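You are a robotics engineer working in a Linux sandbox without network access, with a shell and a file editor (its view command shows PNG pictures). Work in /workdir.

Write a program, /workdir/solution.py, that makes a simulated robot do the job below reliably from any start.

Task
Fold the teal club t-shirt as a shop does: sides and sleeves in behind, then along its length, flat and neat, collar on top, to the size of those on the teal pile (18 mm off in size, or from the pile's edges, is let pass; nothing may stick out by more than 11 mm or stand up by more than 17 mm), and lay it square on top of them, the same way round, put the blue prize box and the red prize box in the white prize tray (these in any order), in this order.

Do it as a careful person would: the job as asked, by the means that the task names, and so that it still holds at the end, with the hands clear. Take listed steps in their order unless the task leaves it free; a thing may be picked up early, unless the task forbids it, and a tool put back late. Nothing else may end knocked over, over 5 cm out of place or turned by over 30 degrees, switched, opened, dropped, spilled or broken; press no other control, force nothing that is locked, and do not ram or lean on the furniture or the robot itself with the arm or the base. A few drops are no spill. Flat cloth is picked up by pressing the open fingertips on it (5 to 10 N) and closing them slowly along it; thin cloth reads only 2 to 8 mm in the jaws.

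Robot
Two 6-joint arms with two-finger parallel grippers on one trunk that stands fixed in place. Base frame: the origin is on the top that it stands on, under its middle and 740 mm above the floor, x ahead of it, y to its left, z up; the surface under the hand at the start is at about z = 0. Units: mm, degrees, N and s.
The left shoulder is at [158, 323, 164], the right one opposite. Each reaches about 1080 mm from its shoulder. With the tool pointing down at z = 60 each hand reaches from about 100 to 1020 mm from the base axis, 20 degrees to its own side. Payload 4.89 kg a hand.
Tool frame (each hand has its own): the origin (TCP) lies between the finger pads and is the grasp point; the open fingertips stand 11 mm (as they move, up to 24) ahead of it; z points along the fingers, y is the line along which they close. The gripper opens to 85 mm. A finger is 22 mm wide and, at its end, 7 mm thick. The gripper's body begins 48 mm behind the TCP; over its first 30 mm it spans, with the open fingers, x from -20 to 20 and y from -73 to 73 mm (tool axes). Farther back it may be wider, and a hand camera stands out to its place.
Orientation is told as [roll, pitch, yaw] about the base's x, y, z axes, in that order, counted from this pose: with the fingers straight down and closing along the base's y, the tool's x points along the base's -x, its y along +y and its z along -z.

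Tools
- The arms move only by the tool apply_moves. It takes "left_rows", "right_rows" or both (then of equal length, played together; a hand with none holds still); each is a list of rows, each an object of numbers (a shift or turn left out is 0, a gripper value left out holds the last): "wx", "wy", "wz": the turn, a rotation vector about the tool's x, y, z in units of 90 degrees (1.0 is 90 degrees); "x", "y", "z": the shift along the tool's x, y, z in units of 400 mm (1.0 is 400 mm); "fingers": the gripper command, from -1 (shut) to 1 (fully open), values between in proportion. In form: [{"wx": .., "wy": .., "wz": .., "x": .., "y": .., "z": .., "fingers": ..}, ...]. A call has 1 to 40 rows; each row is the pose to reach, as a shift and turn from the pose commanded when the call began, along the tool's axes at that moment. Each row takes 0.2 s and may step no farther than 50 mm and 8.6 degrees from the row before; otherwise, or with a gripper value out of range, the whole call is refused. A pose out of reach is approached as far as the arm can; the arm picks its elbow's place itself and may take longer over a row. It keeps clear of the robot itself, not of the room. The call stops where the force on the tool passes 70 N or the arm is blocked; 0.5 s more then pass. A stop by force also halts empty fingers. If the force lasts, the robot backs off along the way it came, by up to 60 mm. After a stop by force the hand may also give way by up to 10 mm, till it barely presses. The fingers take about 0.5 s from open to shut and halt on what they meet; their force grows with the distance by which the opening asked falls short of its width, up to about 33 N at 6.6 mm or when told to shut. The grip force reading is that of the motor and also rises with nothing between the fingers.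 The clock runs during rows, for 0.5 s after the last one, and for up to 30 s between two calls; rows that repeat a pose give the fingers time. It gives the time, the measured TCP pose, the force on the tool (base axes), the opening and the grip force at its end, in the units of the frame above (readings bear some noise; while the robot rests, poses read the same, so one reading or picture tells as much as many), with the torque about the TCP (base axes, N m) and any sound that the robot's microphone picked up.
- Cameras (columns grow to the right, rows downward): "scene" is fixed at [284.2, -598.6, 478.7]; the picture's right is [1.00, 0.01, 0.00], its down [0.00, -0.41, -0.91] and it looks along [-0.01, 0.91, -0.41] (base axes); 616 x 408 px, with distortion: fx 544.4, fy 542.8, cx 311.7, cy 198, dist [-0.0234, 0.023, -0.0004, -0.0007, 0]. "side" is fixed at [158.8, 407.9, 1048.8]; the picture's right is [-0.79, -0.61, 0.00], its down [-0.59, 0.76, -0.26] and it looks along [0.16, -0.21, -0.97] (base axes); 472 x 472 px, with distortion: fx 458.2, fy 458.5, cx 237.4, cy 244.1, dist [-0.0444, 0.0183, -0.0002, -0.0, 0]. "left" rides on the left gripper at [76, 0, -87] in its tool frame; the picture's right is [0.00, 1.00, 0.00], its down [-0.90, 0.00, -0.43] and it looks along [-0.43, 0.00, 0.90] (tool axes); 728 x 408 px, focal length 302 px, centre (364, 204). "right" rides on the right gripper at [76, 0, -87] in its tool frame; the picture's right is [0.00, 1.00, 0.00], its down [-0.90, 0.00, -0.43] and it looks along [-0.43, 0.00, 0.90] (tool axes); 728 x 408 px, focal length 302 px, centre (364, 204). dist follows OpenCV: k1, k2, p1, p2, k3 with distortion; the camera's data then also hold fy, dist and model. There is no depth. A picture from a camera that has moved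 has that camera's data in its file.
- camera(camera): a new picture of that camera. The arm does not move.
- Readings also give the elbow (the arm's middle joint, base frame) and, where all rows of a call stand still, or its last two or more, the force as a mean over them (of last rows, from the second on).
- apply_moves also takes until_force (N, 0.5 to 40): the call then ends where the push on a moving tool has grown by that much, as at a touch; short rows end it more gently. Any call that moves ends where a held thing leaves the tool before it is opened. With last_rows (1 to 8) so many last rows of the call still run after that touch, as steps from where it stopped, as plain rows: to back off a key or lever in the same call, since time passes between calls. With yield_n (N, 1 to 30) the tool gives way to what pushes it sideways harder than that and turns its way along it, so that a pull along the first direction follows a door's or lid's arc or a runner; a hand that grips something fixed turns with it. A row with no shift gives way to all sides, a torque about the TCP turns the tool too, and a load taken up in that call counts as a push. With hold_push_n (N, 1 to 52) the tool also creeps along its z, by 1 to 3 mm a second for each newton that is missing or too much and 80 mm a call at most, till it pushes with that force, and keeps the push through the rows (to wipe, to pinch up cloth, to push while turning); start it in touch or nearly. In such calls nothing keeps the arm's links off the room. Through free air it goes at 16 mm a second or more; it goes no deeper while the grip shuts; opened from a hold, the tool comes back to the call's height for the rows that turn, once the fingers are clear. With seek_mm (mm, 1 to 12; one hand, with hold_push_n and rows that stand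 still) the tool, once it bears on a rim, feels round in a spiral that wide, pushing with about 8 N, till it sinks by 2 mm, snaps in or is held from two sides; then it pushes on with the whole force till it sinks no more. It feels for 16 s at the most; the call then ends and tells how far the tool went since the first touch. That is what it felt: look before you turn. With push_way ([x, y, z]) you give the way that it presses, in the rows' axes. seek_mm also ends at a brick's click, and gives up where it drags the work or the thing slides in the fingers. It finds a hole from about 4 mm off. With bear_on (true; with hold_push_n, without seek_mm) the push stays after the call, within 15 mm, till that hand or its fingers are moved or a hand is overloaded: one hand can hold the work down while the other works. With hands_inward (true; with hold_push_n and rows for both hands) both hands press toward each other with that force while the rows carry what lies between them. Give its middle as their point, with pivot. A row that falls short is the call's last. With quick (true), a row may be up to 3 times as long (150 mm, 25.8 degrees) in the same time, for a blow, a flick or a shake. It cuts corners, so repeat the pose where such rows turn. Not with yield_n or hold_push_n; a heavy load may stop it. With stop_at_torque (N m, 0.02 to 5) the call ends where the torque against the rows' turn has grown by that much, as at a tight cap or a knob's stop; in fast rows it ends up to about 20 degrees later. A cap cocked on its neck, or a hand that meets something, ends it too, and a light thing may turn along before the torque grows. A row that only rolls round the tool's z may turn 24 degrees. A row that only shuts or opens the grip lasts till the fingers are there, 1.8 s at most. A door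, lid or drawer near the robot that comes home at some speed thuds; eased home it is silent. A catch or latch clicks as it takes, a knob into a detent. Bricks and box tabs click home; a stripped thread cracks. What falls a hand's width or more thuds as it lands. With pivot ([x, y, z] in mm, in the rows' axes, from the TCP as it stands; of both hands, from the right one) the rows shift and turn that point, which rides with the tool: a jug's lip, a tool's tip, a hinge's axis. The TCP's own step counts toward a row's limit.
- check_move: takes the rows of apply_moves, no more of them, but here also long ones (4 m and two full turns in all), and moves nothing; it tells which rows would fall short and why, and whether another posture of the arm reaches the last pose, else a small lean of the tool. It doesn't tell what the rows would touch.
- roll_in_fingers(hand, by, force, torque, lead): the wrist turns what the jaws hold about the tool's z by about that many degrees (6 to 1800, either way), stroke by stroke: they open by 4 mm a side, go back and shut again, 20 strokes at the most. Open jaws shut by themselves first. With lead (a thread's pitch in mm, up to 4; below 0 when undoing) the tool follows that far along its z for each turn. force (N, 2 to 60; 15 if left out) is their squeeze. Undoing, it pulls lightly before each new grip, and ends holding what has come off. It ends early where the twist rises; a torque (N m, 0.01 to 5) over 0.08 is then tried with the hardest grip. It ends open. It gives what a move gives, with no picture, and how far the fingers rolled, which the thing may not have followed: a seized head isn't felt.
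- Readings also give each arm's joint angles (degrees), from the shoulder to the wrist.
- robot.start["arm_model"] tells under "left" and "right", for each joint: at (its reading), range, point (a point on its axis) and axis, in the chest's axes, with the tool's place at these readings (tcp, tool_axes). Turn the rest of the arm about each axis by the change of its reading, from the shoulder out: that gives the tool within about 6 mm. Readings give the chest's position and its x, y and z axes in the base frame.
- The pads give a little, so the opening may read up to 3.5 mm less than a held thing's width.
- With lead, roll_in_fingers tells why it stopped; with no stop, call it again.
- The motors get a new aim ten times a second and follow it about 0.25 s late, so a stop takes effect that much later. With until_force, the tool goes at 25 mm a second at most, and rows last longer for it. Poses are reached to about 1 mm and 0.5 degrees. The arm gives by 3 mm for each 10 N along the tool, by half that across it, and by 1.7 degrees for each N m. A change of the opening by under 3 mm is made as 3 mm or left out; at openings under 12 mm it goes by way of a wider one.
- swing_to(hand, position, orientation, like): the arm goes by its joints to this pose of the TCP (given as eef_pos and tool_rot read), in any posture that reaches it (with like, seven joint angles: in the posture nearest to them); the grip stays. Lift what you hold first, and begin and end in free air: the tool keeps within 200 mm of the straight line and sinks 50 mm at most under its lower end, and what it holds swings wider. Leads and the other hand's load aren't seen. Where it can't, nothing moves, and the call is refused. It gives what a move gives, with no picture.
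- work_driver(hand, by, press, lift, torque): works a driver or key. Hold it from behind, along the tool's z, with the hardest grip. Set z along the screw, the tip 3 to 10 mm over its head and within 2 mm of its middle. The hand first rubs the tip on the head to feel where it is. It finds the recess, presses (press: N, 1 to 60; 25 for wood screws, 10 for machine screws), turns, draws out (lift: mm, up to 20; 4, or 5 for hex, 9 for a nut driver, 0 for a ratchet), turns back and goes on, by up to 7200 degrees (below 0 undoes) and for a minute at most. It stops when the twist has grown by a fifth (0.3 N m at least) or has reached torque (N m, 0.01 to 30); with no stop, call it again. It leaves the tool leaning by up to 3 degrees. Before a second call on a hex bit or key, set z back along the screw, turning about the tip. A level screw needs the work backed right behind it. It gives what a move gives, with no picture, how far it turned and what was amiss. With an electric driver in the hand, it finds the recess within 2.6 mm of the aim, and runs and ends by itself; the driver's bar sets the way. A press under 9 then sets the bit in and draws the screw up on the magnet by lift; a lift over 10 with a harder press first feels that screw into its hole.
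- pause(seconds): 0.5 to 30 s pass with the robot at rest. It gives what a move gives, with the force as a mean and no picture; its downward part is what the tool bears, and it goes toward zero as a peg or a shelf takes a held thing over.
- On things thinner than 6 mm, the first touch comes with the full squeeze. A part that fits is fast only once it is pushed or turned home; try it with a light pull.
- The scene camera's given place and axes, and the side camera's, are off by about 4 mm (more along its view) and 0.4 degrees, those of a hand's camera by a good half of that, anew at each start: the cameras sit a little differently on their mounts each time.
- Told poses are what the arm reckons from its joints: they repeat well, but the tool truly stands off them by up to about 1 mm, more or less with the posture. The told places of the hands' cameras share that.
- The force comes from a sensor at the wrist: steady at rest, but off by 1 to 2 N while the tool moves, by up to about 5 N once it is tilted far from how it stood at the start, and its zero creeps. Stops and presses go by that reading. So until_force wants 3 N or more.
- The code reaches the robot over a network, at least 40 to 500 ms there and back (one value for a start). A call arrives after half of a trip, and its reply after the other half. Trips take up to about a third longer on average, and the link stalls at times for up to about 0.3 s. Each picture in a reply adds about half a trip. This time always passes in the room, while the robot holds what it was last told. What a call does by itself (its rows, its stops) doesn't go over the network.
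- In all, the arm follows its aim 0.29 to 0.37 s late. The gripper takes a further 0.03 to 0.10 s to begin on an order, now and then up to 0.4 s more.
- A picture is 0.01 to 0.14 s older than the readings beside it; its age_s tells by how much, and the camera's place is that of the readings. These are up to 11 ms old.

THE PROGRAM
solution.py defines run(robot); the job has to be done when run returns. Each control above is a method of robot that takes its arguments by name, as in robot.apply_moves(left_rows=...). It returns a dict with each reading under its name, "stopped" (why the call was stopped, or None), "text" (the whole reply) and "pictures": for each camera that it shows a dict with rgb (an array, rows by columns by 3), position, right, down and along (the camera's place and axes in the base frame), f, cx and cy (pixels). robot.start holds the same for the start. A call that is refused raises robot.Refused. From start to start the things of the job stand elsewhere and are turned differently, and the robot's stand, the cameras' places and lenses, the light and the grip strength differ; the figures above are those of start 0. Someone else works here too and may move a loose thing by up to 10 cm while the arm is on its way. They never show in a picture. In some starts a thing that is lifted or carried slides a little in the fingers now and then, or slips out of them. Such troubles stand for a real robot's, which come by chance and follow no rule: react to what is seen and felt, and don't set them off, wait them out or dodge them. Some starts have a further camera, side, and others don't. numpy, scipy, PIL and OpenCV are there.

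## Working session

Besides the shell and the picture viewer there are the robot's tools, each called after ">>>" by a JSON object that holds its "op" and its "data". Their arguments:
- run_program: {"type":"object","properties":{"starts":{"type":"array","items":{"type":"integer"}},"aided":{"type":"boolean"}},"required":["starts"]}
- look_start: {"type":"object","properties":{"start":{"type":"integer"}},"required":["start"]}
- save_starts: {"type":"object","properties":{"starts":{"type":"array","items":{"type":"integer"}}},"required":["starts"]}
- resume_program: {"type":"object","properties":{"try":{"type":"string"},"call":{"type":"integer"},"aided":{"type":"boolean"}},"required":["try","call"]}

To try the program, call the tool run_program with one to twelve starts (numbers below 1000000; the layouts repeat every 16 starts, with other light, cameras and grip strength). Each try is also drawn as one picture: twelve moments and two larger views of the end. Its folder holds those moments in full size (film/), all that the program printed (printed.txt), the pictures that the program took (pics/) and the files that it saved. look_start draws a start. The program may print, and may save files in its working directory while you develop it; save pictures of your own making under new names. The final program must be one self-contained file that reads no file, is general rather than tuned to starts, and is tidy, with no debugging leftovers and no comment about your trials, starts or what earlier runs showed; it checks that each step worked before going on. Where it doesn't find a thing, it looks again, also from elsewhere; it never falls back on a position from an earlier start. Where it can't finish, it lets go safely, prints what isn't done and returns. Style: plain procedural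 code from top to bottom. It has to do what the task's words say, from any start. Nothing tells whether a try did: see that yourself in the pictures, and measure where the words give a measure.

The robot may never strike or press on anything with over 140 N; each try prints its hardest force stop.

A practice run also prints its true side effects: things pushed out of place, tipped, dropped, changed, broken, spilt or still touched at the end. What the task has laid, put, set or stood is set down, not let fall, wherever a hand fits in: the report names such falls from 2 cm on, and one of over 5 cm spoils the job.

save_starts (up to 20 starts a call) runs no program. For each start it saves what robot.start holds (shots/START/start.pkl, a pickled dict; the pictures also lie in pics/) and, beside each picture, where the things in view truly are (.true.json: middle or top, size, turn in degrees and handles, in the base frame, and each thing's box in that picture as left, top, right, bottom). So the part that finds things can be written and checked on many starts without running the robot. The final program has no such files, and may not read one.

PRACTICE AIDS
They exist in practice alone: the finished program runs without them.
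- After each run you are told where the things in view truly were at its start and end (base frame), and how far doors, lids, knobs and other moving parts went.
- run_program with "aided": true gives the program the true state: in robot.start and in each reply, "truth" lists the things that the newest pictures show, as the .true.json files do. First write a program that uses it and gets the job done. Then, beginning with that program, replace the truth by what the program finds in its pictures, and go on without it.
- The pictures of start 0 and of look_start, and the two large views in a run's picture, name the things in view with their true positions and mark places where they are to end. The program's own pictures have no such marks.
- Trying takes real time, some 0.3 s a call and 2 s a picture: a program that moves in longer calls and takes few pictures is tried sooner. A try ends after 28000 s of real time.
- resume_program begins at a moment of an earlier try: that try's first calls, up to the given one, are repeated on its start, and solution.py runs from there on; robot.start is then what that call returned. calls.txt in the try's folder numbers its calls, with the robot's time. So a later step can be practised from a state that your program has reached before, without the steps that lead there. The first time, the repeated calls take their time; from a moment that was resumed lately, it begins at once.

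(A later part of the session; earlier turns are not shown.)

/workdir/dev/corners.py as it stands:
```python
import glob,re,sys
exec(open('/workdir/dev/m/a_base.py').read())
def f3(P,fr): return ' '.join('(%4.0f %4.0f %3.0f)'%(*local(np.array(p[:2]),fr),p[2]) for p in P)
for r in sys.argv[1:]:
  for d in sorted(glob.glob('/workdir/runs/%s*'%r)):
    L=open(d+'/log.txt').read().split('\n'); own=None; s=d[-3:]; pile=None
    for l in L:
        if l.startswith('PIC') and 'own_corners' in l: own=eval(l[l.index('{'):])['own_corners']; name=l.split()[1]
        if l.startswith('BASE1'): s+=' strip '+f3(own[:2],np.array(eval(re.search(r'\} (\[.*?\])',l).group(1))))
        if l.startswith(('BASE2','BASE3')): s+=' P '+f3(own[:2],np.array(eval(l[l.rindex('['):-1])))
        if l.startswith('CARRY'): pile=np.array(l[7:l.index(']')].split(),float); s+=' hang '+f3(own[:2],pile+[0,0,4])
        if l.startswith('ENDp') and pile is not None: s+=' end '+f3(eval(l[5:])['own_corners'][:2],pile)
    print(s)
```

>>> {"op": "run_program", "data": {"starts": [176,177,178,179,180,181,182,183,184,185,186,187], "aided": true}}

```text
start 176: the program ran to its end; ended at 354 s after 174 calls; force stops 0; side effects: none; picture: runs/033_start176/film.png
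truly, at the start (base frame, mm): teal club t-shirt middle [449.0, 625.0, 2.0], its own corners (two of the hem, then the upper outer ends) [[189.0, 443.0, 2.0], [189.0, 807.0, 3.0], [576.0, 900.0, 3.0], [576.0, 350.0, 3.0]], the middle of its top edge [673.0, 625.0, 2.0], 100% lying open; blue prize box middle [432.0, 4.0, 20.0], turned -105.0 degrees; prize tray top [310.0, 220.0, 4.0], turned -90.0 degrees; red prize box middle [351.0, 26.0, 20.0], turned -105.0 degrees; prize board middle [391.0, 15.0, 4.0], turned -105.0 degrees; white prize tray middle [310.0, 220.0, 18.0], turned -90.0 degrees
truly, at the end (base frame, mm): teal club t-shirt middle [75.0, 203.0, 51.0], its own corners (two of the hem, then the upper outer ends) [[182.0, 314.0, 38.0], [154.0, 96.0, 43.0], [89.0, 252.0, 47.0], [132.0, 173.0, 54.0]], the middle of its top edge [208.0, 187.0, 38.0], 32% lying open; blue prize box middle [310.0, 261.0, 16.0], turned 0.0 degrees; prize tray top [310.0, 220.0, 4.0], turned -90.0 degrees; red prize box middle [311.0, 185.0, 16.0], turned -90.0 degrees; white prize tray middle [310.0, 220.0, 18.0], turned -90.0 degrees; folded club t-shirt middle [84.0, 201.0, 31.0], turned -93.0 degrees; prize board middle [391.0, 15.0, 4.0], turned -105.0 degrees; folded club t-shirt middle [93.0, 201.0, 10.0], turned -96.0 degrees
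Done.

start 177: the program ran to its end; ended at 376 s after 191 calls; force stops 0; side effects: none; picture: runs/033_start177/film.png
truly, at the start (base frame, mm): teal club t-shirt middle [430.0, 640.0, 2.0], its own corners (two of the hem, then the upper outer ends) [[167.0, 462.0, 2.0], [173.0, 826.0, 3.0], [561.0, 912.0, 3.0], [553.0, 363.0, 3.0]], the middle of its top edge [654.0, 636.0, 2.0], 100% lying open; blue prize box middle [359.0, 18.0, 20.0], turned 87.0 degrees; prize tray top [315.0, 223.0, 4.0], turned -94.0 degrees; red prize box middle [443.0, 13.0, 20.0], turned 87.0 degrees; prize board middle [401.0, 16.0, 4.0], turned 87.0 degrees; white prize tray middle [315.0, 223.0, 18.0], turned -94.0 degrees
truly, at the end (base frame, mm): teal club t-shirt middle [78.0, 189.0, 53.0], its own corners (two of the hem, then the upper outer ends) [[186.0, 278.0, 47.0], [159.0, 141.0, 43.0], [121.0, 221.0, 47.0], [129.0, 154.0, 68.0]], the middle of its top edge [202.0, 177.0, 43.0], 30% lying open; blue prize box middle [318.0, 261.0, 16.0], turned 87.0 degrees; prize tray top [315.0, 223.0, 4.0], turned -94.0 degrees; red prize box middle [315.0, 183.0, 16.0], turned 87.0 degrees; white prize tray middle [315.0, 223.0, 18.0], turned -94.0 degrees; folded club t-shirt middle [87.0, 190.0, 31.0], turned -87.0 degrees; prize board middle [401.0, 15.0, 4.0], turned 87.0 degrees; folded club t-shirt middle [97.0, 196.0, 10.0], turned -90.0 degrees
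Done.

start 178: the program ran to its end; ended at 395 s after 176 calls; force stops 0; side effects: none; picture: runs/033_start178/film.png
truly, at the start (base frame, mm): teal club t-shirt middle [473.0, 638.0, 2.0], its own corners (two of the hem, then the upper outer ends) [[214.0, 454.0, 2.0], [212.0, 819.0, 3.0], [598.0, 913.0, 3.0], [601.0, 364.0, 3.0]], the middle of its top edge [697.0, 639.0, 2.0], 100% lying open; blue prize box middle [357.0, 60.0, 20.0], turned -90.0 degrees; prize tray top [315.0, 233.0, 4.0], turned -92.0 degrees; red prize box middle [273.0, 60.0, 20.0], turned -90.0 degrees; prize board middle [315.0, 60.0, 4.0], turned -90.0 degrees; white prize tray middle [315.0, 233.0, 18.0], turned -92.0 degrees
truly, at the end (base frame, mm): teal club t-shirt middle [74.0, 188.0, 52.0], its own corners (two of the hem, then the upper outer ends) [[185.0, 263.0, 47.0], [179.0, 113.0, 48.0], [125.0, 202.0, 53.0], [119.0, 147.0, 53.0]], the middle of its top edge [199.0, 185.0, 42.0], 29% lying open; blue prize box middle [316.0, 277.0, 16.0], turned 0.0 degrees; prize tray top [315.0, 233.0, 4.0], turned -92.0 degrees; red prize box middle [314.0, 197.0, 16.0], turned -91.0 degrees; prize board middle [315.0, 60.0, 4.0], turned -90.0 degrees; white prize tray middle [315.0, 233.0, 18.0], turned -92.0 degrees; folded club t-shirt middle [79.0, 193.0, 31.0], turned -92.0 degrees; folded club t-shirt middle [89.0, 195.0, 10.0], turned -94.0 degrees
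Done.

start 179: the program ran to its end; ended at 395 s after 174 calls; force stops 0; side effects: none; picture: runs/033_start179/film.png
truly, at the start (base frame, mm): teal club t-shirt middle [478.0, 647.0, 2.0], its own corners (two of the hem, then the upper outer ends) [[216.0, 467.0, 2.0], [220.0, 832.0, 3.0], [608.0, 920.0, 3.0], [602.0, 371.0, 3.0]], the middle of its top edge [702.0, 645.0, 2.0], 100% lying open; blue prize box middle [381.0, -31.0, 20.0], turned 168.0 degrees; prize tray top [310.0, 220.0, 4.0], turned -90.0 degrees; red prize box middle [398.0, 52.0, 20.0], turned 168.0 degrees; prize board middle [390.0, 11.0, 4.0], turned 168.0 degrees; white prize tray middle [310.0, 220.0, 18.0], turned -90.0 degrees
truly, at the end (base frame, mm): teal club t-shirt middle [77.0, 210.0, 52.0], its own corners (two of the hem, then the upper outer ends) [[182.0, 245.0, 53.0], [174.0, 123.0, 52.0], [100.0, 254.0, 58.0], [131.0, 177.0, 54.0]], the middle of its top edge [208.0, 208.0, 42.0], 29% lying open; blue prize box middle [310.0, 263.0, 16.0], turned 179.0 degrees; prize tray top [310.0, 220.0, 4.0], turned -90.0 degrees; red prize box middle [310.0, 182.0, 16.0], turned -180.0 degrees; white prize tray middle [310.0, 220.0, 18.0], turned -90.0 degrees; folded club t-shirt middle [88.0, 215.0, 31.0], turned -90.0 degrees; prize board middle [390.0, 11.0, 4.0], turned 168.0 degrees; folded club t-shirt middle [97.0, 219.0, 10.0], turned -92.0 degrees
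Done.

start 180: the program ran to its end; ended at 341 s after 166 calls; force stops 0; side effects: none; picture: runs/033_start180/film.png
truly, at the start (base frame, mm): teal club t-shirt middle [451.0, 640.0, 2.0], its own corners (two of the hem, then the upper outer ends) [[192.0, 456.0, 2.0], [190.0, 821.0, 2.0], [576.0, 915.0, 3.0], [579.0, 366.0, 3.0]], the middle of its top edge [675.0, 641.0, 2.0], 100% lying open; blue prize box middle [348.0, 14.0, 20.0], turned 117.0 degrees; prize tray top [314.0, 237.0, 4.0], turned -90.0 degrees; red prize box middle [423.0, 51.0, 20.0], turned 117.0 degrees; prize board middle [385.0, 32.0, 4.0], turned 117.0 degrees; white prize tray middle [314.0, 237.0, 18.0], turned -90.0 degrees
truly, at the end (base frame, mm): teal club t-shirt middle [83.0, 207.0, 52.0], its own corners (two of the hem, then the upper outer ends) [[157.0, 308.0, 47.0], [154.0, 161.0, 44.0], [146.0, 249.0, 46.0], [133.0, 173.0, 65.0]], the middle of its top edge [220.0, 204.0, 21.0], 32% lying open; blue prize box middle [313.0, 277.0, 16.0], turned -177.0 degrees; prize tray top [314.0, 237.0, 4.0], turned -90.0 degrees; red prize box middle [316.0, 201.0, 16.0], turned 91.0 degrees; prize board middle [385.0, 32.0, 4.0], turned 117.0 degrees; white prize tray middle [314.0, 237.0, 18.0], turned -90.0 degrees; folded club t-shirt middle [89.0, 214.0, 31.0], turned -89.0 degrees; folded club t-shirt middle [98.0, 218.0, 10.0], turned -91.0 degrees
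Done.

start 181: the program ran to its end; ended at 367 s after 173 calls; force stops 0; side effects: none; picture: runs/033_start181/film.png
truly, at the start (base frame, mm): teal club t-shirt middle [412.0, 650.0, 2.0], its own corners (two of the hem, then the upper outer ends) [[144.0, 479.0, 2.0], [161.0, 843.0, 3.0], [551.0, 918.0, 3.0], [526.0, 370.0, 3.0]], the middle of its top edge [636.0, 639.0, 2.0], 100% lying open; blue prize box middle [369.0, 58.0, 20.0], turned 28.0 degrees; prize tray top [309.0, 217.0, 4.0], turned -89.0 degrees; red prize box middle [409.0, -16.0, 20.0], turned 28.0 degrees; prize board middle [389.0, 21.0, 4.0], turned 28.0 degrees; white prize tray middle [309.0, 217.0, 18.0], turned -89.0 degrees; folded club t-shirt middle [86.0, 196.0, 31.0], turned -90.0 degrees
truly, at the end (base frame, mm): teal club t-shirt middle [77.0, 198.0, 53.0], its own corners (two of the hem, then the upper outer ends) [[163.0, 287.0, 46.0], [168.0, 145.0, 46.0], [111.0, 240.0, 49.0], [134.0, 168.0, 62.0]], the middle of its top edge [210.0, 196.0, 41.0], 30% lying open; blue prize box middle [309.0, 259.0, 16.0], turned 2.0 degrees; prize tray top [309.0, 217.0, 4.0], turned -89.0 degrees; red prize box middle [311.0, 179.0, 16.0], turned 3.0 degrees; white prize tray middle [309.0, 217.0, 18.0], turned -89.0 degrees; folded club t-shirt middle [86.0, 196.0, 31.0], turned -90.0 degrees; prize board middle [389.0, 21.0, 4.0], turned 28.0 degrees; folded club t-shirt middle [95.0, 200.0, 10.0], turned -92.0 degrees
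Done.

start 182: the program ran to its end; ended at 153 s after 59 calls; force stops 0; side effects: none; picture: runs/033_start182/film.png
truly, at the start (base frame, mm): teal club t-shirt middle [460.0, 657.0, 2.0], its own corners (two of the hem, then the upper outer ends) [[204.0, 470.0, 2.0], [197.0, 834.0, 3.0], [582.0, 934.0, 3.0], [592.0, 385.0, 3.0]], the middle of its top edge [684.0, 661.0, 2.0], 100% lying open; blue prize box middle [418.0, 44.0, 20.0], turned -91.0 degrees; prize tray top [310.0, 220.0, 4.0], turned -90.0 degrees; red prize box middle [334.0, 45.0, 20.0], turned -91.0 degrees; prize board middle [376.0, 44.0, 4.0], turned -91.0 degrees; white prize tray middle [310.0, 220.0, 18.0], turned -90.0 degrees
truly, at the end (base frame, mm): teal club t-shirt middle [452.0, 684.0, 4.0], its own corners (two of the hem, then the upper outer ends) [[209.0, 616.0, 14.0], [195.0, 830.0, 6.0], [576.0, 929.0, 2.0], [590.0, 689.0, 15.0]], the middle of its top edge [673.0, 657.0, 2.0], 79% lying open; blue prize box middle [418.0, 44.0, 20.0], turned -91.0 degrees; prize tray top [310.0, 220.0, 4.0], turned -90.0 degrees; red prize box middle [334.0, 45.0, 20.0], turned -91.0 degrees; prize board middle [376.0, 44.0, 4.0], turned -91.0 degrees; white prize tray middle [310.0, 220.0, 18.0], turned -90.0 degrees
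Stopped: a move ended early: stopped in row 5 (left hand): the held thing left the tool; the commanded pose is now the measured one
Not done: fold the shirt; lay it square on the pile; put the boxes in the tray

start 183: the program ran to its end; ended at 341 s after 174 calls; force stops 0; side effects: none; picture: runs/033_start183/film.png
truly, at the start (base frame, mm): teal club t-shirt middle [403.0, 659.0, 2.0], its own corners (two of the hem, then the upper outer ends) [[139.0, 483.0, 2.0], [148.0, 847.0, 3.0], [537.0, 930.0, 3.0], [523.0, 381.0, 3.0]], the middle of its top edge [627.0, 653.0, 2.0], 100% lying open; blue prize box middle [344.0, 56.0, 20.0], turned -62.0 degrees; prize tray top [260.0, 220.0, 4.0], turned -90.0 degrees; red prize box middle [270.0, 16.0, 20.0], turned -62.0 degrees; prize board middle [307.0, 36.0, 4.0], turned -62.0 degrees; white prize tray middle [260.0, 220.0, 18.0], turned -90.0 degrees
truly, at the end (base frame, mm): teal club t-shirt middle [18.0, 168.0, 51.0], its own corners (two of the hem, then the upper outer ends) [[106.0, 240.0, 46.0], [109.0, 73.0, 45.0], [67.0, 215.0, 50.0], [82.0, 142.0, 51.0]], the middle of its top edge [155.0, 171.0, 42.0], 31% lying open; blue prize box middle [260.0, 263.0, 16.0], turned 0.0 degrees; prize tray top [260.0, 220.0, 4.0], turned -90.0 degrees; red prize box middle [260.0, 187.0, 16.0], turned -90.0 degrees; prize board middle [307.0, 36.0, 4.0], turned -62.0 degrees; white prize tray middle [260.0, 220.0, 18.0], turned -90.0 degrees; folded club t-shirt middle [32.0, 177.0, 31.0], turned -87.0 degrees; folded club t-shirt middle [42.0, 183.0, 10.0], turned -90.0 degrees
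Done.

start 184: the program ran to its end; ended at 365 s after 171 calls; force stops 0; side effects: none; picture: runs/033_start184/film.png
truly, at the start (base frame, mm): teal club t-shirt middle [439.0, 643.0, 2.0], its own corners (two of the hem, then the upper outer ends) [[175.0, 466.0, 2.0], [184.0, 831.0, 3.0], [572.0, 914.0, 3.0], [560.0, 366.0, 3.0]], the middle of its top edge [663.0, 638.0, 2.0], 100% lying open; blue prize box middle [357.0, 60.0, 20.0], turned -90.0 degrees; prize tray top [310.0, 220.0, 4.0], turned -90.0 degrees; red prize box middle [273.0, 60.0, 20.0], turned -90.0 degrees; prize board middle [315.0, 60.0, 4.0], turned -90.0 degrees; white prize tray middle [310.0, 220.0, 18.0], turned -90.0 degrees
truly, at the end (base frame, mm): teal club t-shirt middle [76.0, 214.0, 52.0], its own corners (two of the hem, then the upper outer ends) [[174.0, 283.0, 46.0], [189.0, 144.0, 52.0], [112.0, 265.0, 55.0], [134.0, 179.0, 52.0]], the middle of its top edge [205.0, 210.0, 40.0], 29% lying open; blue prize box middle [309.0, 261.0, 16.0], turned -1.0 degrees; prize tray top [310.0, 220.0, 4.0], turned -90.0 degrees; red prize box middle [310.0, 183.0, 16.0], turned -90.0 degrees; prize board middle [315.0, 60.0, 4.0], turned -90.0 degrees; white prize tray middle [310.0, 220.0, 18.0], turned -90.0 degrees; folded club t-shirt middle [82.0, 216.0, 31.0], turned -89.0 degrees; folded club t-shirt middle [91.0, 220.0, 10.0], turned -92.0 degrees
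Done.

start 185: the program ran to its end; ended at 324 s after 167 calls; force stops 0; side effects: none; picture: runs/033_start185/film.png
truly, at the start (base frame, mm): teal club t-shirt middle [449.0, 625.0, 2.0], its own corners (two of the hem, then the upper outer ends) [[189.0, 443.0, 2.0], [189.0, 807.0, 3.0], [576.0, 900.0, 3.0], [576.0, 350.0, 3.0]], the middle of its top edge [673.0, 625.0, 2.0], 100% lying open; blue prize box middle [357.0, 60.0, 20.0], turned -90.0 degrees; prize tray top [316.0, 228.0, 4.0], turned -93.0 degrees; red prize box middle [273.0, 60.0, 20.0], turned -90.0 degrees; prize board middle [315.0, 60.0, 4.0], turned -90.0 degrees; white prize tray middle [316.0, 228.0, 18.0], turned -93.0 degrees
truly, at the end (base frame, mm): teal club t-shirt middle [76.0, 211.0, 54.0], its own corners (two of the hem, then the upper outer ends) [[196.0, 312.0, 53.0], [163.0, 151.0, 49.0], [111.0, 250.0, 47.0], [136.0, 192.0, 64.0]], the middle of its top edge [203.0, 206.0, 41.0], 29% lying open; blue prize box middle [317.0, 269.0, 16.0], turned -2.0 degrees; prize tray top [316.0, 228.0, 4.0], turned -93.0 degrees; red prize box middle [315.0, 191.0, 16.0], turned -92.0 degrees; prize board middle [315.0, 60.0, 4.0], turned -90.0 degrees; white prize tray middle [316.0, 228.0, 18.0], turned -93.0 degrees; folded club t-shirt middle [81.0, 209.0, 31.0], turned -88.0 degrees; folded club t-shirt middle [90.0, 214.0, 10.0], turned -91.0 degrees
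Done.

start 186: the program ran to its end; ended at 388 s after 177 calls; force stops 0; side effects: none; picture: runs/033_start186/film.png
truly, at the start (base frame, mm): teal club t-shirt middle [459.0, 654.0, 2.0], its own corners (two of the hem, then the upper outer ends) [[196.0, 476.0, 2.0], [203.0, 841.0, 3.0], [591.0, 926.0, 3.0], [581.0, 377.0, 3.0]], the middle of its top edge [683.0, 650.0, 2.0], 100% lying open; blue prize box middle [354.0, 38.0, 20.0], turned 52.0 degrees; prize tray top [305.0, 227.0, 4.0], turned -90.0 degrees; red prize box middle [420.0, -14.0, 20.0], turned 52.0 degrees; white prize tray middle [305.0, 227.0, 18.0], turned -90.0 degrees
truly, at the end (base frame, mm): teal club t-shirt middle [64.0, 215.0, 53.0], its own corners (two of the hem, then the upper outer ends) [[164.0, 297.0, 49.0], [152.0, 151.0, 43.0], [91.0, 254.0, 48.0], [117.0, 179.0, 64.0]], the middle of its top edge [193.0, 213.0, 43.0], 29% lying open; blue prize box middle [304.0, 268.0, 16.0], turned -179.0 degrees; prize tray top [305.0, 227.0, 4.0], turned -90.0 degrees; red prize box middle [305.0, 189.0, 16.0], turned -179.0 degrees; white prize tray middle [305.0, 227.0, 18.0], turned -90.0 degrees; prize board middle [387.0, 12.0, 4.0], turned 52.0 degrees; folded club t-shirt middle [81.0, 217.0, 31.0], turned -85.0 degrees; folded club t-shirt middle [94.0, 226.0, 10.0], turned -87.0 degrees
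Done.

start 187: the program ran to its end; ended at 353 s after 171 calls; force stops 0; side effects: none; picture: runs/033_start187/film.png
truly, at the start (base frame, mm): teal club t-shirt middle [447.0, 657.0, 2.0], its own corners (two of the hem, then the upper outer ends) [[180.0, 485.0, 2.0], [195.0, 850.0, 3.0], [585.0, 926.0, 3.0], [562.0, 377.0, 3.0]], the middle of its top edge [671.0, 647.0, 2.0], 100% lying open; blue prize box middle [371.0, -27.0, 20.0], turned 170.0 degrees; prize tray top [310.0, 220.0, 4.0], turned -90.0 degrees; red prize box middle [386.0, 56.0, 20.0], turned 170.0 degrees; prize board middle [378.0, 15.0, 4.0], turned 170.0 degrees; white prize tray middle [310.0, 220.0, 18.0], turned -90.0 degrees; folded club t-shirt middle [85.0, 198.0, 31.0], turned -86.0 degrees
truly, at the end (base frame, mm): teal club t-shirt middle [75.0, 195.0, 52.0], its own corners (two of the hem, then the upper outer ends) [[190.0, 273.0, 46.0], [189.0, 154.0, 52.0], [112.0, 243.0, 49.0], [109.0, 170.0, 60.0]], the middle of its top edge [198.0, 194.0, 43.0], 28% lying open; blue prize box middle [309.0, 262.0, 16.0], turned -179.0 degrees; prize tray top [310.0, 220.0, 4.0], turned -90.0 degrees; red prize box middle [310.0, 182.0, 16.0], turned -179.0 degrees; white prize tray middle [310.0, 220.0, 18.0], turned -90.0 degrees; folded club t-shirt middle [85.0, 198.0, 31.0], turned -86.0 degrees; prize board middle [378.0, 15.0, 4.0], turned 170.0 degrees; folded club t-shirt middle [96.0, 206.0, 10.0], turned -88.0 degrees
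Done.
```

```bash
cd /workdir; END=endp N="e1p" C=3 python3 dev/endv.py 033; python3 dev/seam.py 033; python3 dev/corners.py 033; grep -h -A12 FAIL runs/033_*/log.txt | head -40
```

```text
033_start176 top 72.0 centre [-9.  2.] 51.0 corners [(-117, -107, 59), (122, -93, 44), (106, 115, 50), (-117, 96, 57)] own [(92, 118, 38), (75, -101, 43), (2, 51, 47), (49, -25, 54), (125, -7, 38)]
033_start177 top 75.0 centre [-9. -1.] 53.0 corners [(-112, 96, 66), (-120, -96, 49), (104, -120, 38), (106, 102, 64)] own [(103, 83, 47), (69, -53, 43), (36, 29, 47), (40, -38, 68), (114, -19, 43)]
033_start178 top 72.0 centre [-5. -5.] 52.0 corners [(-121, -99, 60), (108, -117, 52), (103, 108, 53), (-111, 93, 56)] own [(103, 74, 47), (103, -76, 48), (46, 11, 53), (42, -45, 53), (120, -4, 42)]
033_start179 top 70.0 centre [-11.  -5.] 52.0 corners [(-118, 96, 63), (-125, -113, 45), (106, -108, 50), (102, 103, 42)] own [(94, 30, 53), (86, -92, 52), (12, 39, 58), (43, -38, 54), (120, -7, 42)]
033_start180 top 72.0 centre [-6. -7.] 52.0 corners [(-130, 77, 53), (-114, -110, 47), (132, -114, 25), (119, 99, 46)] own [(70, 93, 47), (64, -54, 44), (58, 34, 46), (43, -42, 65), (131, -12, 21)]
033_start181 top 74.0 centre [-9.  2.] 53.0 corners [(-122, 93, 59), (-119, -108, 51), (122, -94, 45), (101, 116, 42)] own [(77, 91, 46), (82, -51, 46), (25, 44, 49), (48, -28, 62), (124, 0, 41)]
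033_start183 top 71.0 centre [-14.  -8.] 51.0 corners [(-120, 94, 54), (-132, -103, 48), (109, -118, 40), (106, 102, 46)] own [(77, 59, 46), (71, -108, 45), (37, 36, 50), (48, -38, 51), (123, -12, 42)]
033_start184 top 72.0 centre [-6. -2.] 52.0 corners [(-115, 93, 62), (-115, -102, 55), (119, -101, 55), (104, 111, 51)] own [(93, 65, 46), (106, -74, 52), (31, 48, 55), (51, -38, 52), (123, -8, 40)]
033_start185 top 77.0 centre [-5.  2.] 54.0 corners [(-108, 98, 50), (-115, -99, 56), (115, -100, 47), (109, 111, 67)] own [(119, 99, 53), (80, -61, 49), (31, 40, 47), (54, -19, 64), (122, -7, 41)]
033_start186 top 75.0 centre [-17.  -1.] 53.0 corners [(-119, 96, 51), (-129, -101, 52), (99, -109, 47), (99, 100, 51)] own [(90, 72, 49), (65, -72, 43), (13, 36, 48), (33, -41, 64), (111, -14, 43)]
033_start187 top 73.0 centre [-10.  -2.] 52.0 corners [(-114, 95, 53), (-120, -104, 59), (104, -104, 44), (92, 109, 55)] own [(110, 67, 46), (101, -51, 52), (30, 43, 49), (22, -30, 60), (112, -12, 43)]
033_start176 R try1 w24 a 18 in 10.1 (end 18 11.2 z 6.2) cz 2 yaw 0 tilt 25 F [0.5, 0.2, 7.5] -> 2.9 g 3 OK
033_start177 R try1 w24 a 19 in 12.5 (end 20 13.0 z 6.6) cz 2 yaw 1 tilt 25 F [0.9, -0.7, 7.2] -> 2.0 g 34 OK
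033_start178 R try1 w24 a 19 in 14.2 (end 20 15.6 z 4.5) cz 2 yaw -0 tilt 15 F [-0.6, -1.4, 10.7] -> 4.1 g 8 OK
033_start179 R try1 w24 a 20 in 13.8 (end 21 14.4 z 4.4) cz 2 yaw 0 tilt 15 F [0.5, 1.8, 6.6] -> 2.9 g 5 OK
033_start180 R try1 w24 a 11 in 12.2 (end 12 13.3 z 5.1) cz 2 yaw -0 tilt 25 F [0.0, -1.3, 7.6] -> 3.5 g 22 OK
033_start181 R try1 w24 a 21 in 15.0 (end 22 16.7 z 7.3) cz 2 yaw 0 tilt 32 F [-0.4, 1.9, 8.6] -> 3.2 g 5 OK
033_start182 R try1 w24 a 18 in 12.9 (end 19 13.8 z 5.7) cz 2 yaw 1 tilt 25 F [0.5, 0.2, 7.7] -> 4.0 g 4 OK
033_start183 R try1 w24 a 18 in 14.2 (end 18 14.7 z 7.1) cz 2 yaw 0 tilt 33 F [-1.4, 0.0, 7.2] -> 4.4 g 8 OK
033_start184 R try1 w24 a 17 in 15.7 (end 18 16.0 z 6.3) cz 2 yaw 0 tilt 25 F [0.3, 0.0, 8.8] -> 3.2 g 21 OK
033_start185 R try1 w24 a 18 in 11.2 (end 19 11.6 z 6.4) cz 2 yaw 0 tilt 25 F [0.2, 0.5, 6.1] -> 2.1 g 42 OK
033_start186 R try1 w24 a 18 in 13.9 (end 19 14.2 z 6.5) cz 2 yaw -0 tilt 25 F [-0.5, -0.9, 8.1] -> 1.5 g 2 OK
033_start186 R try1 w24 a 19 in 18.2 (end 19 19.0 z 6.9) cz 2 yaw -2 tilt 25 F [1.4, -0.9, 7.8] -> 3.6 g 11 OK
033_start187 R try1 w24 a 18 in 15.6 (end 18 16.0 z 5.9) cz 2 yaw -0 tilt 25 F [-0.4, -1.5, 7.5] -> 3.2 g 6 OK
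033_start176 L try1 w24 a 17 in 15.5 (end 16 14.7 z 2.0) cz 2 yaw 1 tilt 0 F [0.2, -2.1, 9.2] -> 4.0 g 2 OK
033_start177 L try1 w24 a 20 in 12.5 (end 20 12.5 z 2.5) cz 2 yaw 2 tilt 0 F [-0.3, -1.2, 9.0] -> 4.4 g 7 OK
033_start178 L try1 w24 a 19 in 11.9 (end 20 11.6 z 2.3) cz 2 yaw 1 tilt 0 F [-0.2, -1.4, 8.1] -> 4.1 g 9 OK
033_start179 L try1 w24 a 18 in 13.5 (end 19 13.6 z 2.3) cz 2 yaw 2 tilt 0 F [0.4, -2.3, 7.6] -> 2.9 g 8 OK
033_start180 L try1 w24 a 14 in 8.0 (end 14 7.4 z 2.6) cz 2 yaw 1 tilt 0 F [-0.5, -2.4, 8.5] -> 4.1 g 5 OK
033_start181 L try1 w24 a 20 in 17.1 (end 20 16.8 z 2.5) cz 2 yaw 2 tilt 0 F [0.1, 0.9, 7.5] -> 2.3 g 8 
033_start182 L try1 w24 a 21 in 18.7 (end 22 17.4 z 2.1) cz 2 yaw 1 tilt 0 F [-1.0, -1.7, 8.4] -> 4.8 g 3 OK
033_start183 L try1 w24 a 17 in 18.6 (end 17 18.0 z 2.2) cz 3 yaw 1 tilt 0 F [-0.1, -1.8, 8.3] -> 4.4 g 6 OK
033_start184 L try1 w24 a 20 in 12.5 (end 20 12.2 z 2.1) cz 2 yaw 1 tilt 0 F [-0.4, -1.5, 8.6] -> 3.6 g 7 OK
033_start185 L try1 w24 a 15 in 12.8 (end 16 12.4 z 2.2) cz 2 yaw 1 tilt 0 F [-0.2, -2.2, 8.8] -> 3.7 g 10 OK
033_start186 L try1 w24 a 18 in 13.7 (end 18 13.2 z 2.5) cz 2 yaw 1 tilt 0 F [0.2, -1.1, 7.9] -> 2.0 g 42 OK
033_start187 L try1 w24 a 19 in 13.4 (end 18 13.2 z 2.2) cz 2 yaw 2 tilt 0 F [-0.6, -1.8, 7.7] -> 3.2 g 13 OK
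033_start181 L try2 w22 a 18 in 15.5 (end 18 15.3 z 2.3) cz 2 yaw 2 tilt 0 F [0.6, 0.9, 8.2] -> 2.9 g 4 OK
176 strip (   9  -31  11) (   8   63  14) P ( 124    2  63) (  66    7  18) P ( 125  -11  66) (  64    4  18) hang ( 322   89 103) ( 308 -103  97) end ( 202  120  38) ( 187  -99  43)
177 strip (  11  -23  14) (   5   26  18) P ( 164  -12  52) ( 157   17  50) P ( 197  -43  46) ( 143  -23  59) hang ( 330   67  94) ( 316  -70  96) end ( 220   86  47) ( 187  -50  43)
178 strip (   7  -24  17) (   9   30  16) P ( 154  -11  53) ( 150   16  50) P ( 166  -11  53) ( 157   16  51) hang ( 346   44  92) ( 337  -84  95) end ( 219   74  47) ( 218  -76  48)
179 strip (  10  -23  16) (   9   48  16) P ( 176  -13  52) ( 158   28  45) P ( 184  -10  50) ( 152   33  35) hang ( 336   16 108) ( 335  -91 111) end ( 205   30  53) ( 198  -92  52)
180 strip (  12  -23  11) (   9   33  12) P ( 173  -15  42) ( 161   20  44) P ( 169  -27  47) ( 134   -7  47) hang ( 330   68 123) ( 331  -62 112) end ( 181   94  47) ( 176  -53  44)
181 strip (   3  -35  17) (   3   42  18) P ( 136  -18  47) ( 139    9  56) P ( 164  -41  36) ( 142  -12  55) hang ( 330   64 109) ( 333  -56 110) end ( 190   91  46) ( 195  -51  46)
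182
183 strip (  14  -11  16) (  14   31  17) P ( 170  -13  59) ( 151   14  47) P ( 186  -28  51) ( 152   -2  47) hang ( 327   50 107) ( 324  -84 106) end ( 194   61  46) ( 189 -106  45)
184 strip (  12  -14  16) (   4   41  15) P ( 170  -20  61) ( 150    6  53) P ( 170  -19  61) ( 139    9  49) hang ( 327   45 102) ( 325  -79  97) end ( 205   67  46) ( 219  -72  52)
185 strip (  11  -38  18) (  13   15  15) P ( 155  -21  51) ( 169   12  54) P ( 183  -38  50) ( 176   -1  51) hang ( 329   80  84) ( 327  -57 101) end ( 228  102  53) ( 191  -58  49)
186 strip (   4  -26  18) (   5   45  17) P ( 149  -20  53) ( 144   13  46) P ( 157  -44  52) ( 129   -8  49) hang ( 347   58 103) ( 339  -63 109) end ( 206   72  49) ( 182  -73  43)
187 strip (   4  -33  13) (   8   21  16) P ( 145  -21  60) ( 153   15  55) P ( 157  -27  62) ( 165   22  53) hang ( 343   54  95) ( 339  -58 102) end ( 223   69  46) ( 214  -49  52)
FAIL Traceback (most recent call last):
  File "solution.py", line 781, in run
    fold_sides()
    ~~~~~~~~~~^^
  File "solution.py", line 861, in g
    out = f(*a, **k)
  File "solution.py", line 520, in fold_sides
    fold_side(side, fold, half_body)
    ~~~~~~~~~^^^^^^^^^^^^^^^^^^^^^^^
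  File "solution.py", line 501, in fold_side
    move(LEFT, arc(pose(LEFT)[0], end, 42, 10), step=30)
    ~~~~^^^^^^^^^^^^^^^^^^^^^^^^^^^^^^^^^^^^^^^^^^^^^^^^
  File "solution.py", line 144, in move
```

View /workdir/v/t.png

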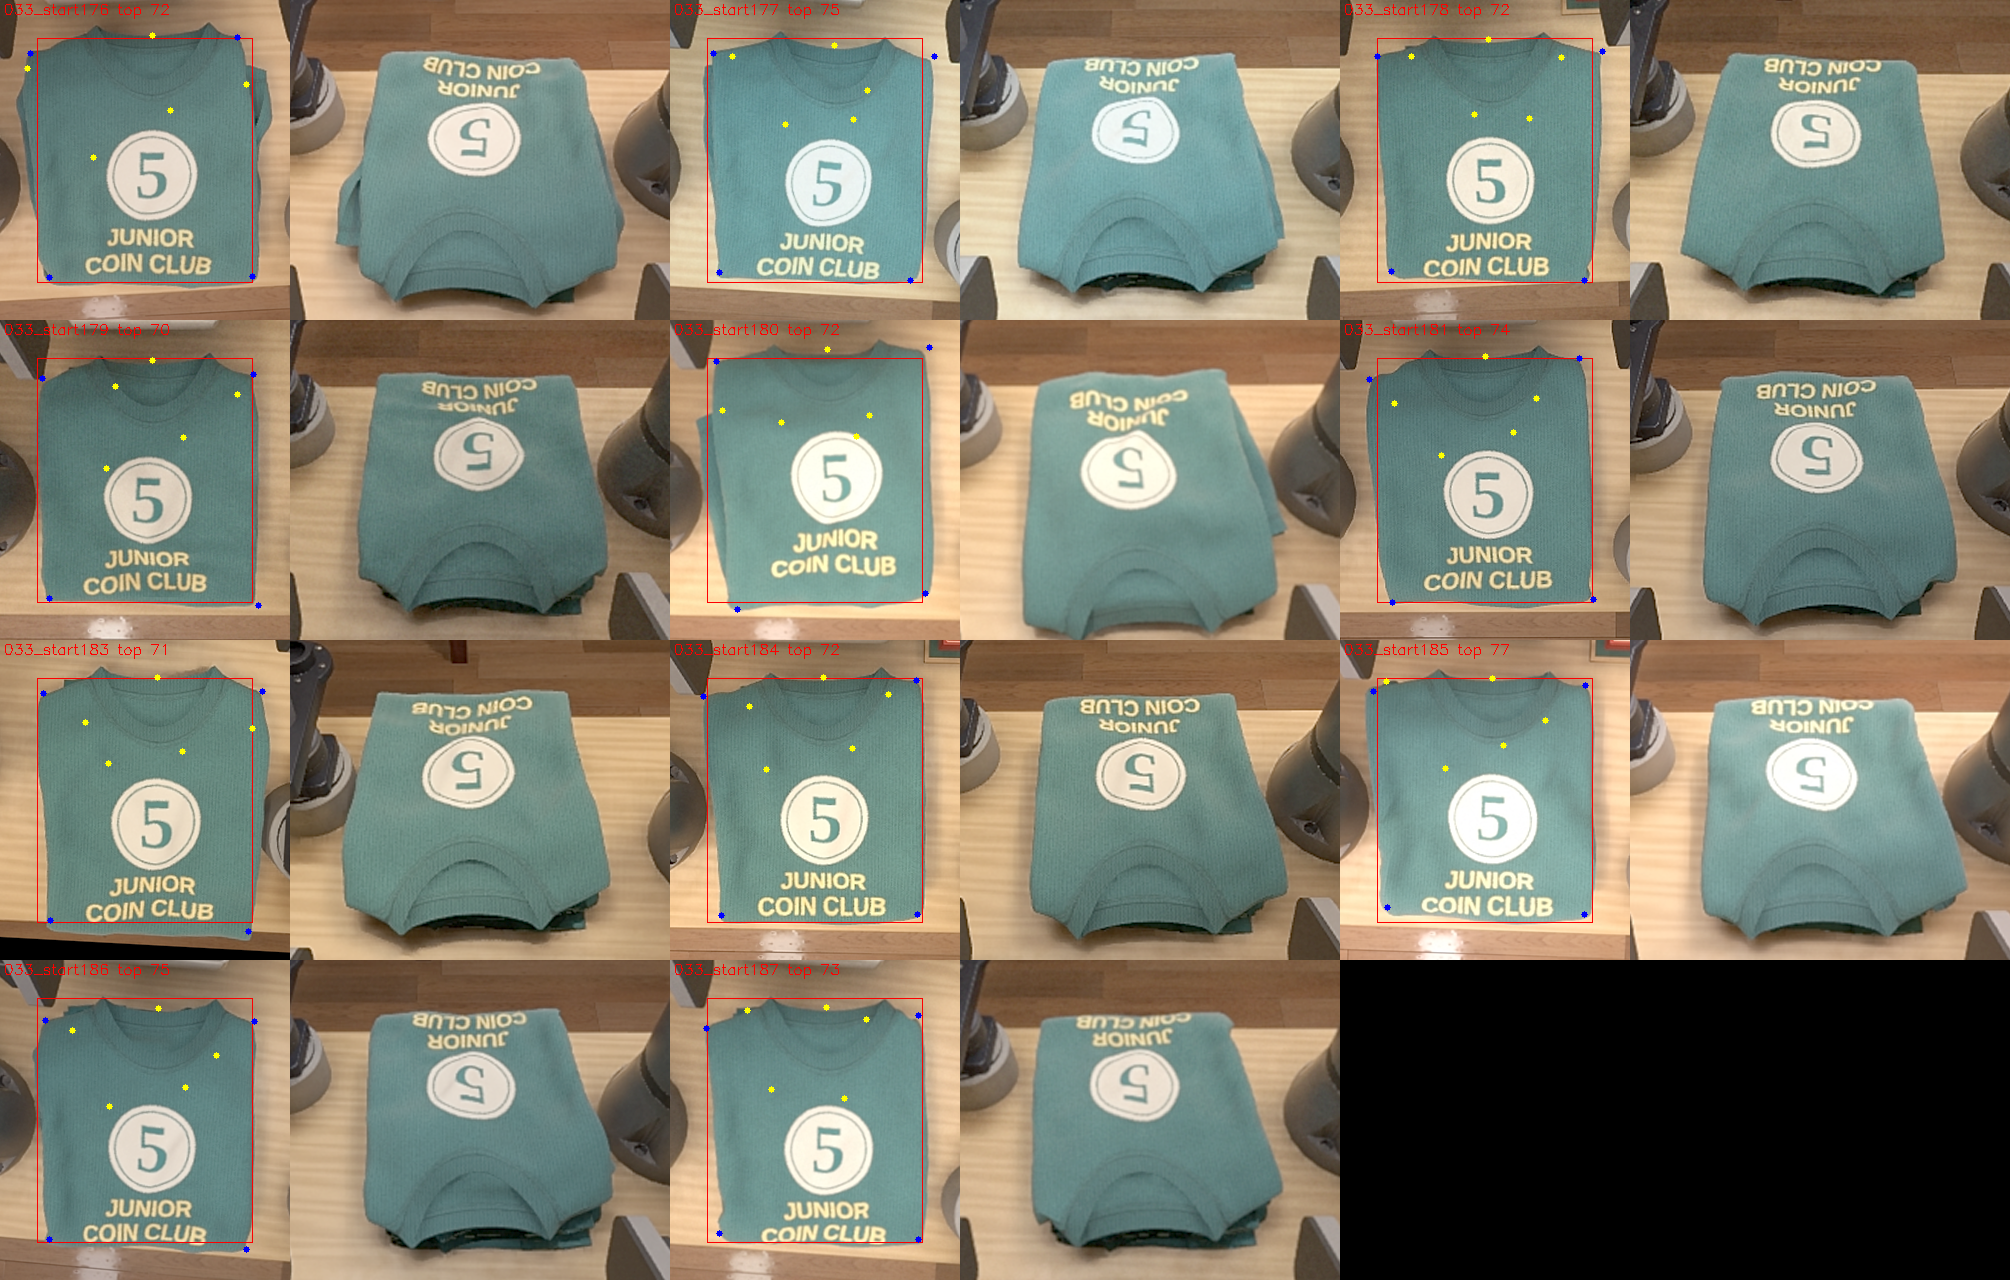

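```bash
cd /workdir; python3 dev/st.py 033 0.62; grep -h -E "^(PACKET|SCOOP|CARRY|VARIANT|STRIP|SQUARE|PILE)" runs/033_start1{76,80,83,86}/log.txt | cut -c1-220; tail -30 runs/033_start182/log.txt | cut -c1-260
```

```text
VARIANT 1.4 [[5, 3], [18, -3]] ((40, 55, 20), (100, 110, 40), (200, 120, 45), (300, 100, 32), (415, 35, 20))
PILE (array([-26.82483752, 206.5883698 ,  -3.48671114]), np.float64(233.06006943339654), np.float64(210.60877288778025)) ([84.0, 201.0, 31.0], -93.0, array([-111. ,   -0.2]), np.float64(-0.5))
STRIP 15:119/-100 60:122/-103 120:122/-106 180:113/-106 240:112/-108 300:108/-107 360:104/-111 420:98/-113 450:96/-114 a -0..489
PACKET [435.78266051 624.46638798  -3.81072551] 243.03114087981191 211.39111396520124
PACKET [573.36194405 311.53114911 123.51483557] 247.29634469636105 212.84749805382268
SCOOP [7.3 8.8]
CARRY [-26.82483752 206.5883698   -3.48671114] [6.8 7.3]
SQUARE True
VARIANT 1.4 [[5, 3], [18, -3]] ((40, 55, 20), (100, 100, 40), (200, 105, 45), (300, 85, 32), (403, 35, 20))
PILE (array([-22.82329166, 211.35818261,   0.92781135]), np.float64(232.95323973626975), np.float64(208.62227851995542)) ([89.0, 214.0, 31.0], -89.0, array([-111.9,   -0.7]), np.float64(-0.1))
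STRIP 15:105/-98 60:108/-100 120:111/-106 180:113/-110 240:110/-111 300:107/-110 360:102/-110 420:97/-112 450:97/-114 a 0..495
PACKET [422.8393171  638.1890285   -2.93165398] 259.15975247544105 212.41947238781174
PACKET [518.75140679 304.15330404 106.41940422] 279.92237351215556 216.595026942809
SCOOP [8.9 6.8]
CARRY [-22.82329166 211.35818261   0.92781135] [7.3 5.7]
SQUARE True
VARIANT 2.7 [[10, 6], [18, -5]] ((40, 55, 20), (100, 100, 40), (200, 105, 45), (300, 85, 32), (403, 35, 20))
PILE (array([-84.78853096, 170.08661993,   2.54940706]), np.float64(239.0318327851406), np.float64(210.20464053809079)) ([32.0, 177.0, 31.0], -87.0, array([-117. ,   -0.8]), np.float64(-0.5))
STRIP 15:102/-88 60:103/-93 120:105/-97 180:104/-99 240:101/-102 300:101/-102 360:101/-106 420:102/-106 450:104/-107 a -0..481
PACKET [394.95198473 659.98898839  -5.7321268 ] 244.09340130826348 203.09738164478003
PACKET [555.28932615 293.62481966 120.77236576] 248.96896030899512 203.0725873899801
SCOOP [7.1 6.8]
CARRY [-84.78853096 170.08661993   2.54940706] [6.5 6.5]
SQUARE True
VARIANT 1.4 [[10, 6], [18, -5]] ((40, 55, 20), (100, 110, 40), (200, 120, 45), (300, 100, 32), (415, 35, 20))
PILE (array([-35.27954498, 207.63001763,   4.97249859]), np.float64(236.89114139259857), np.float64(206.5725336694592)) ([82.0, 217.0, 31.0], -85.0, array([-117.6,    0.9]), np.float64(-0.0))
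STRIP 15:108/-95 60:110/-97 120:110/-99 180:112/-99 240:112/-101 300:111/-97 360:106/-104 420:104/-110 450:103/-113 a 0..482
PACKET [463.74454538 656.42897432  -4.96750016] 227.2687227447233 209.46779266886725
PACKET [519.55834671 291.96737591 110.02828067] 235.1420402479263 209.53183591655872
SCOOP [7.6 8.4]
CARRY [-35.27954498 207.63001763   4.97249859] [6.9 7.1]
SQUARE True
PINCH 22 True [4.4] 4.6
[48] t=124.3 real=849 l q=[556.0, 681.5, 24.8, 31.5, 23.2, -38.4] F=[0.3, -0.3, 1.9] w=4.0 g=3.3 
PIC p13_<lambda> [49] {'centre': [454.0, 681.0, 5.0], 'top_z': 36.0, 'own_corners': [[214.0, 608.0, 15.0], [190.0, 825.0, 2.0], [576.0, 929.0, 2.0], [592.0, 682.0, 24.0]]}
[50] t=127.1 real=891 l q=[555.9, 681.9, 25.5, 31.6, 23.3, -38.5] F=[0.1, 0.7, 3.7] w=20.3 g=0.2 
[51] t=129.3 real=917 l q=[545.4, 699.0, 105.5, 31.6, 23.3, -38.4] F=[0.3, 0.4, 0.1] w=19.9 g=0.0 
[52] t=133.3 real=923 l q=[410.7, 651.2, 490.2, -0.1, -6.9, 0.2] F=[-0.3, -0.1, -0.1] w=84.7 g=0.3 
PIC p14_overview [53] {'centre': [454.0, 682.0, 4.0], 'top_z': 28.0, 'own_corners': [[213.0, 608.0, 14.0], [190.0, 825.0, 2.0], [576.0, 928.0, 2.0], [591.0, 689.0, 16.0]]}
SHAPE [199.6 643.2   1.3] 15:177/-97 60:177/-100 120:178/-98 180:178/-99 240:179/-97 300:235/-98 360:272/-100 420:204/-106 450:144/-105 a -1..484
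[55] t=138.7 real=936 l q=[211.8, 806.9, 30.2, 2.2, 0.0, -0.3] F=[-0.2, 0.5, 0.4] w=23.9 g=0.0 
[56] t=146.8 real=1051 l q=[212.4, 808.2, 26.1, 2.2, 0.1, -0.2] F=[-1.0, -1.7, 8.4] w=4.8 g=3.1 
PINCH 24 True [4.8] 3.1
[57] t=148.6 real=1072 l q=[212.2, 766.9, 65.3, 2.2, 0.2, -0.1] F=[0.0, 0.2, 0.2] w=0.0 g=21.9 STOP stopped in row 5 (left hand): the held thing left the tool; the commanded pose is now the measured one 
FAIL Traceback (most recent call last):
  File "solution.py", line 781, in run
    fold_sides()
    ~~~~~~~~~~^^
  File "solution.py", line 861, in g
    out = f(*a, **k)
  File "solution.py", line 520, in fold_sides
    fold_side(side, fold, half_body)
    ~~~~~~~~~^^^^^^^^^^^^^^^^^^^^^^^
  File "solution.py", line 501, in fold_side
    move(LEFT, arc(pose(LEFT)[0], end, 42, 10), step=30)
    ~~~~^^^^^^^^^^^^^^^^^^^^^^^^^^^^^^^^^^^^^^^^^^^^^^^^
  File "solution.py", line 144, in move
    raise RuntimeError('a move ended early: %s' % (state['reading']['stopped'] or 'out of reach'))
RuntimeError: a move ended early: stopped in row 5 (left hand): the held thing left the tool; the commanded pose is now the measured one

[58] t=150.9 real=1076 l q=[212.1, 766.9, 180.3, 2.2, 0.2, -0.2] F=[0.1, 0.2, -0.4] w=0.0 g=21.8 
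[59] t=152.3 real=1078 r q=[399.0, -60.7, 298.9, -0.0, -0.2, 0.1] F=[-0.4, -0.1, -0.4] w=85.1 g=0.0 
```

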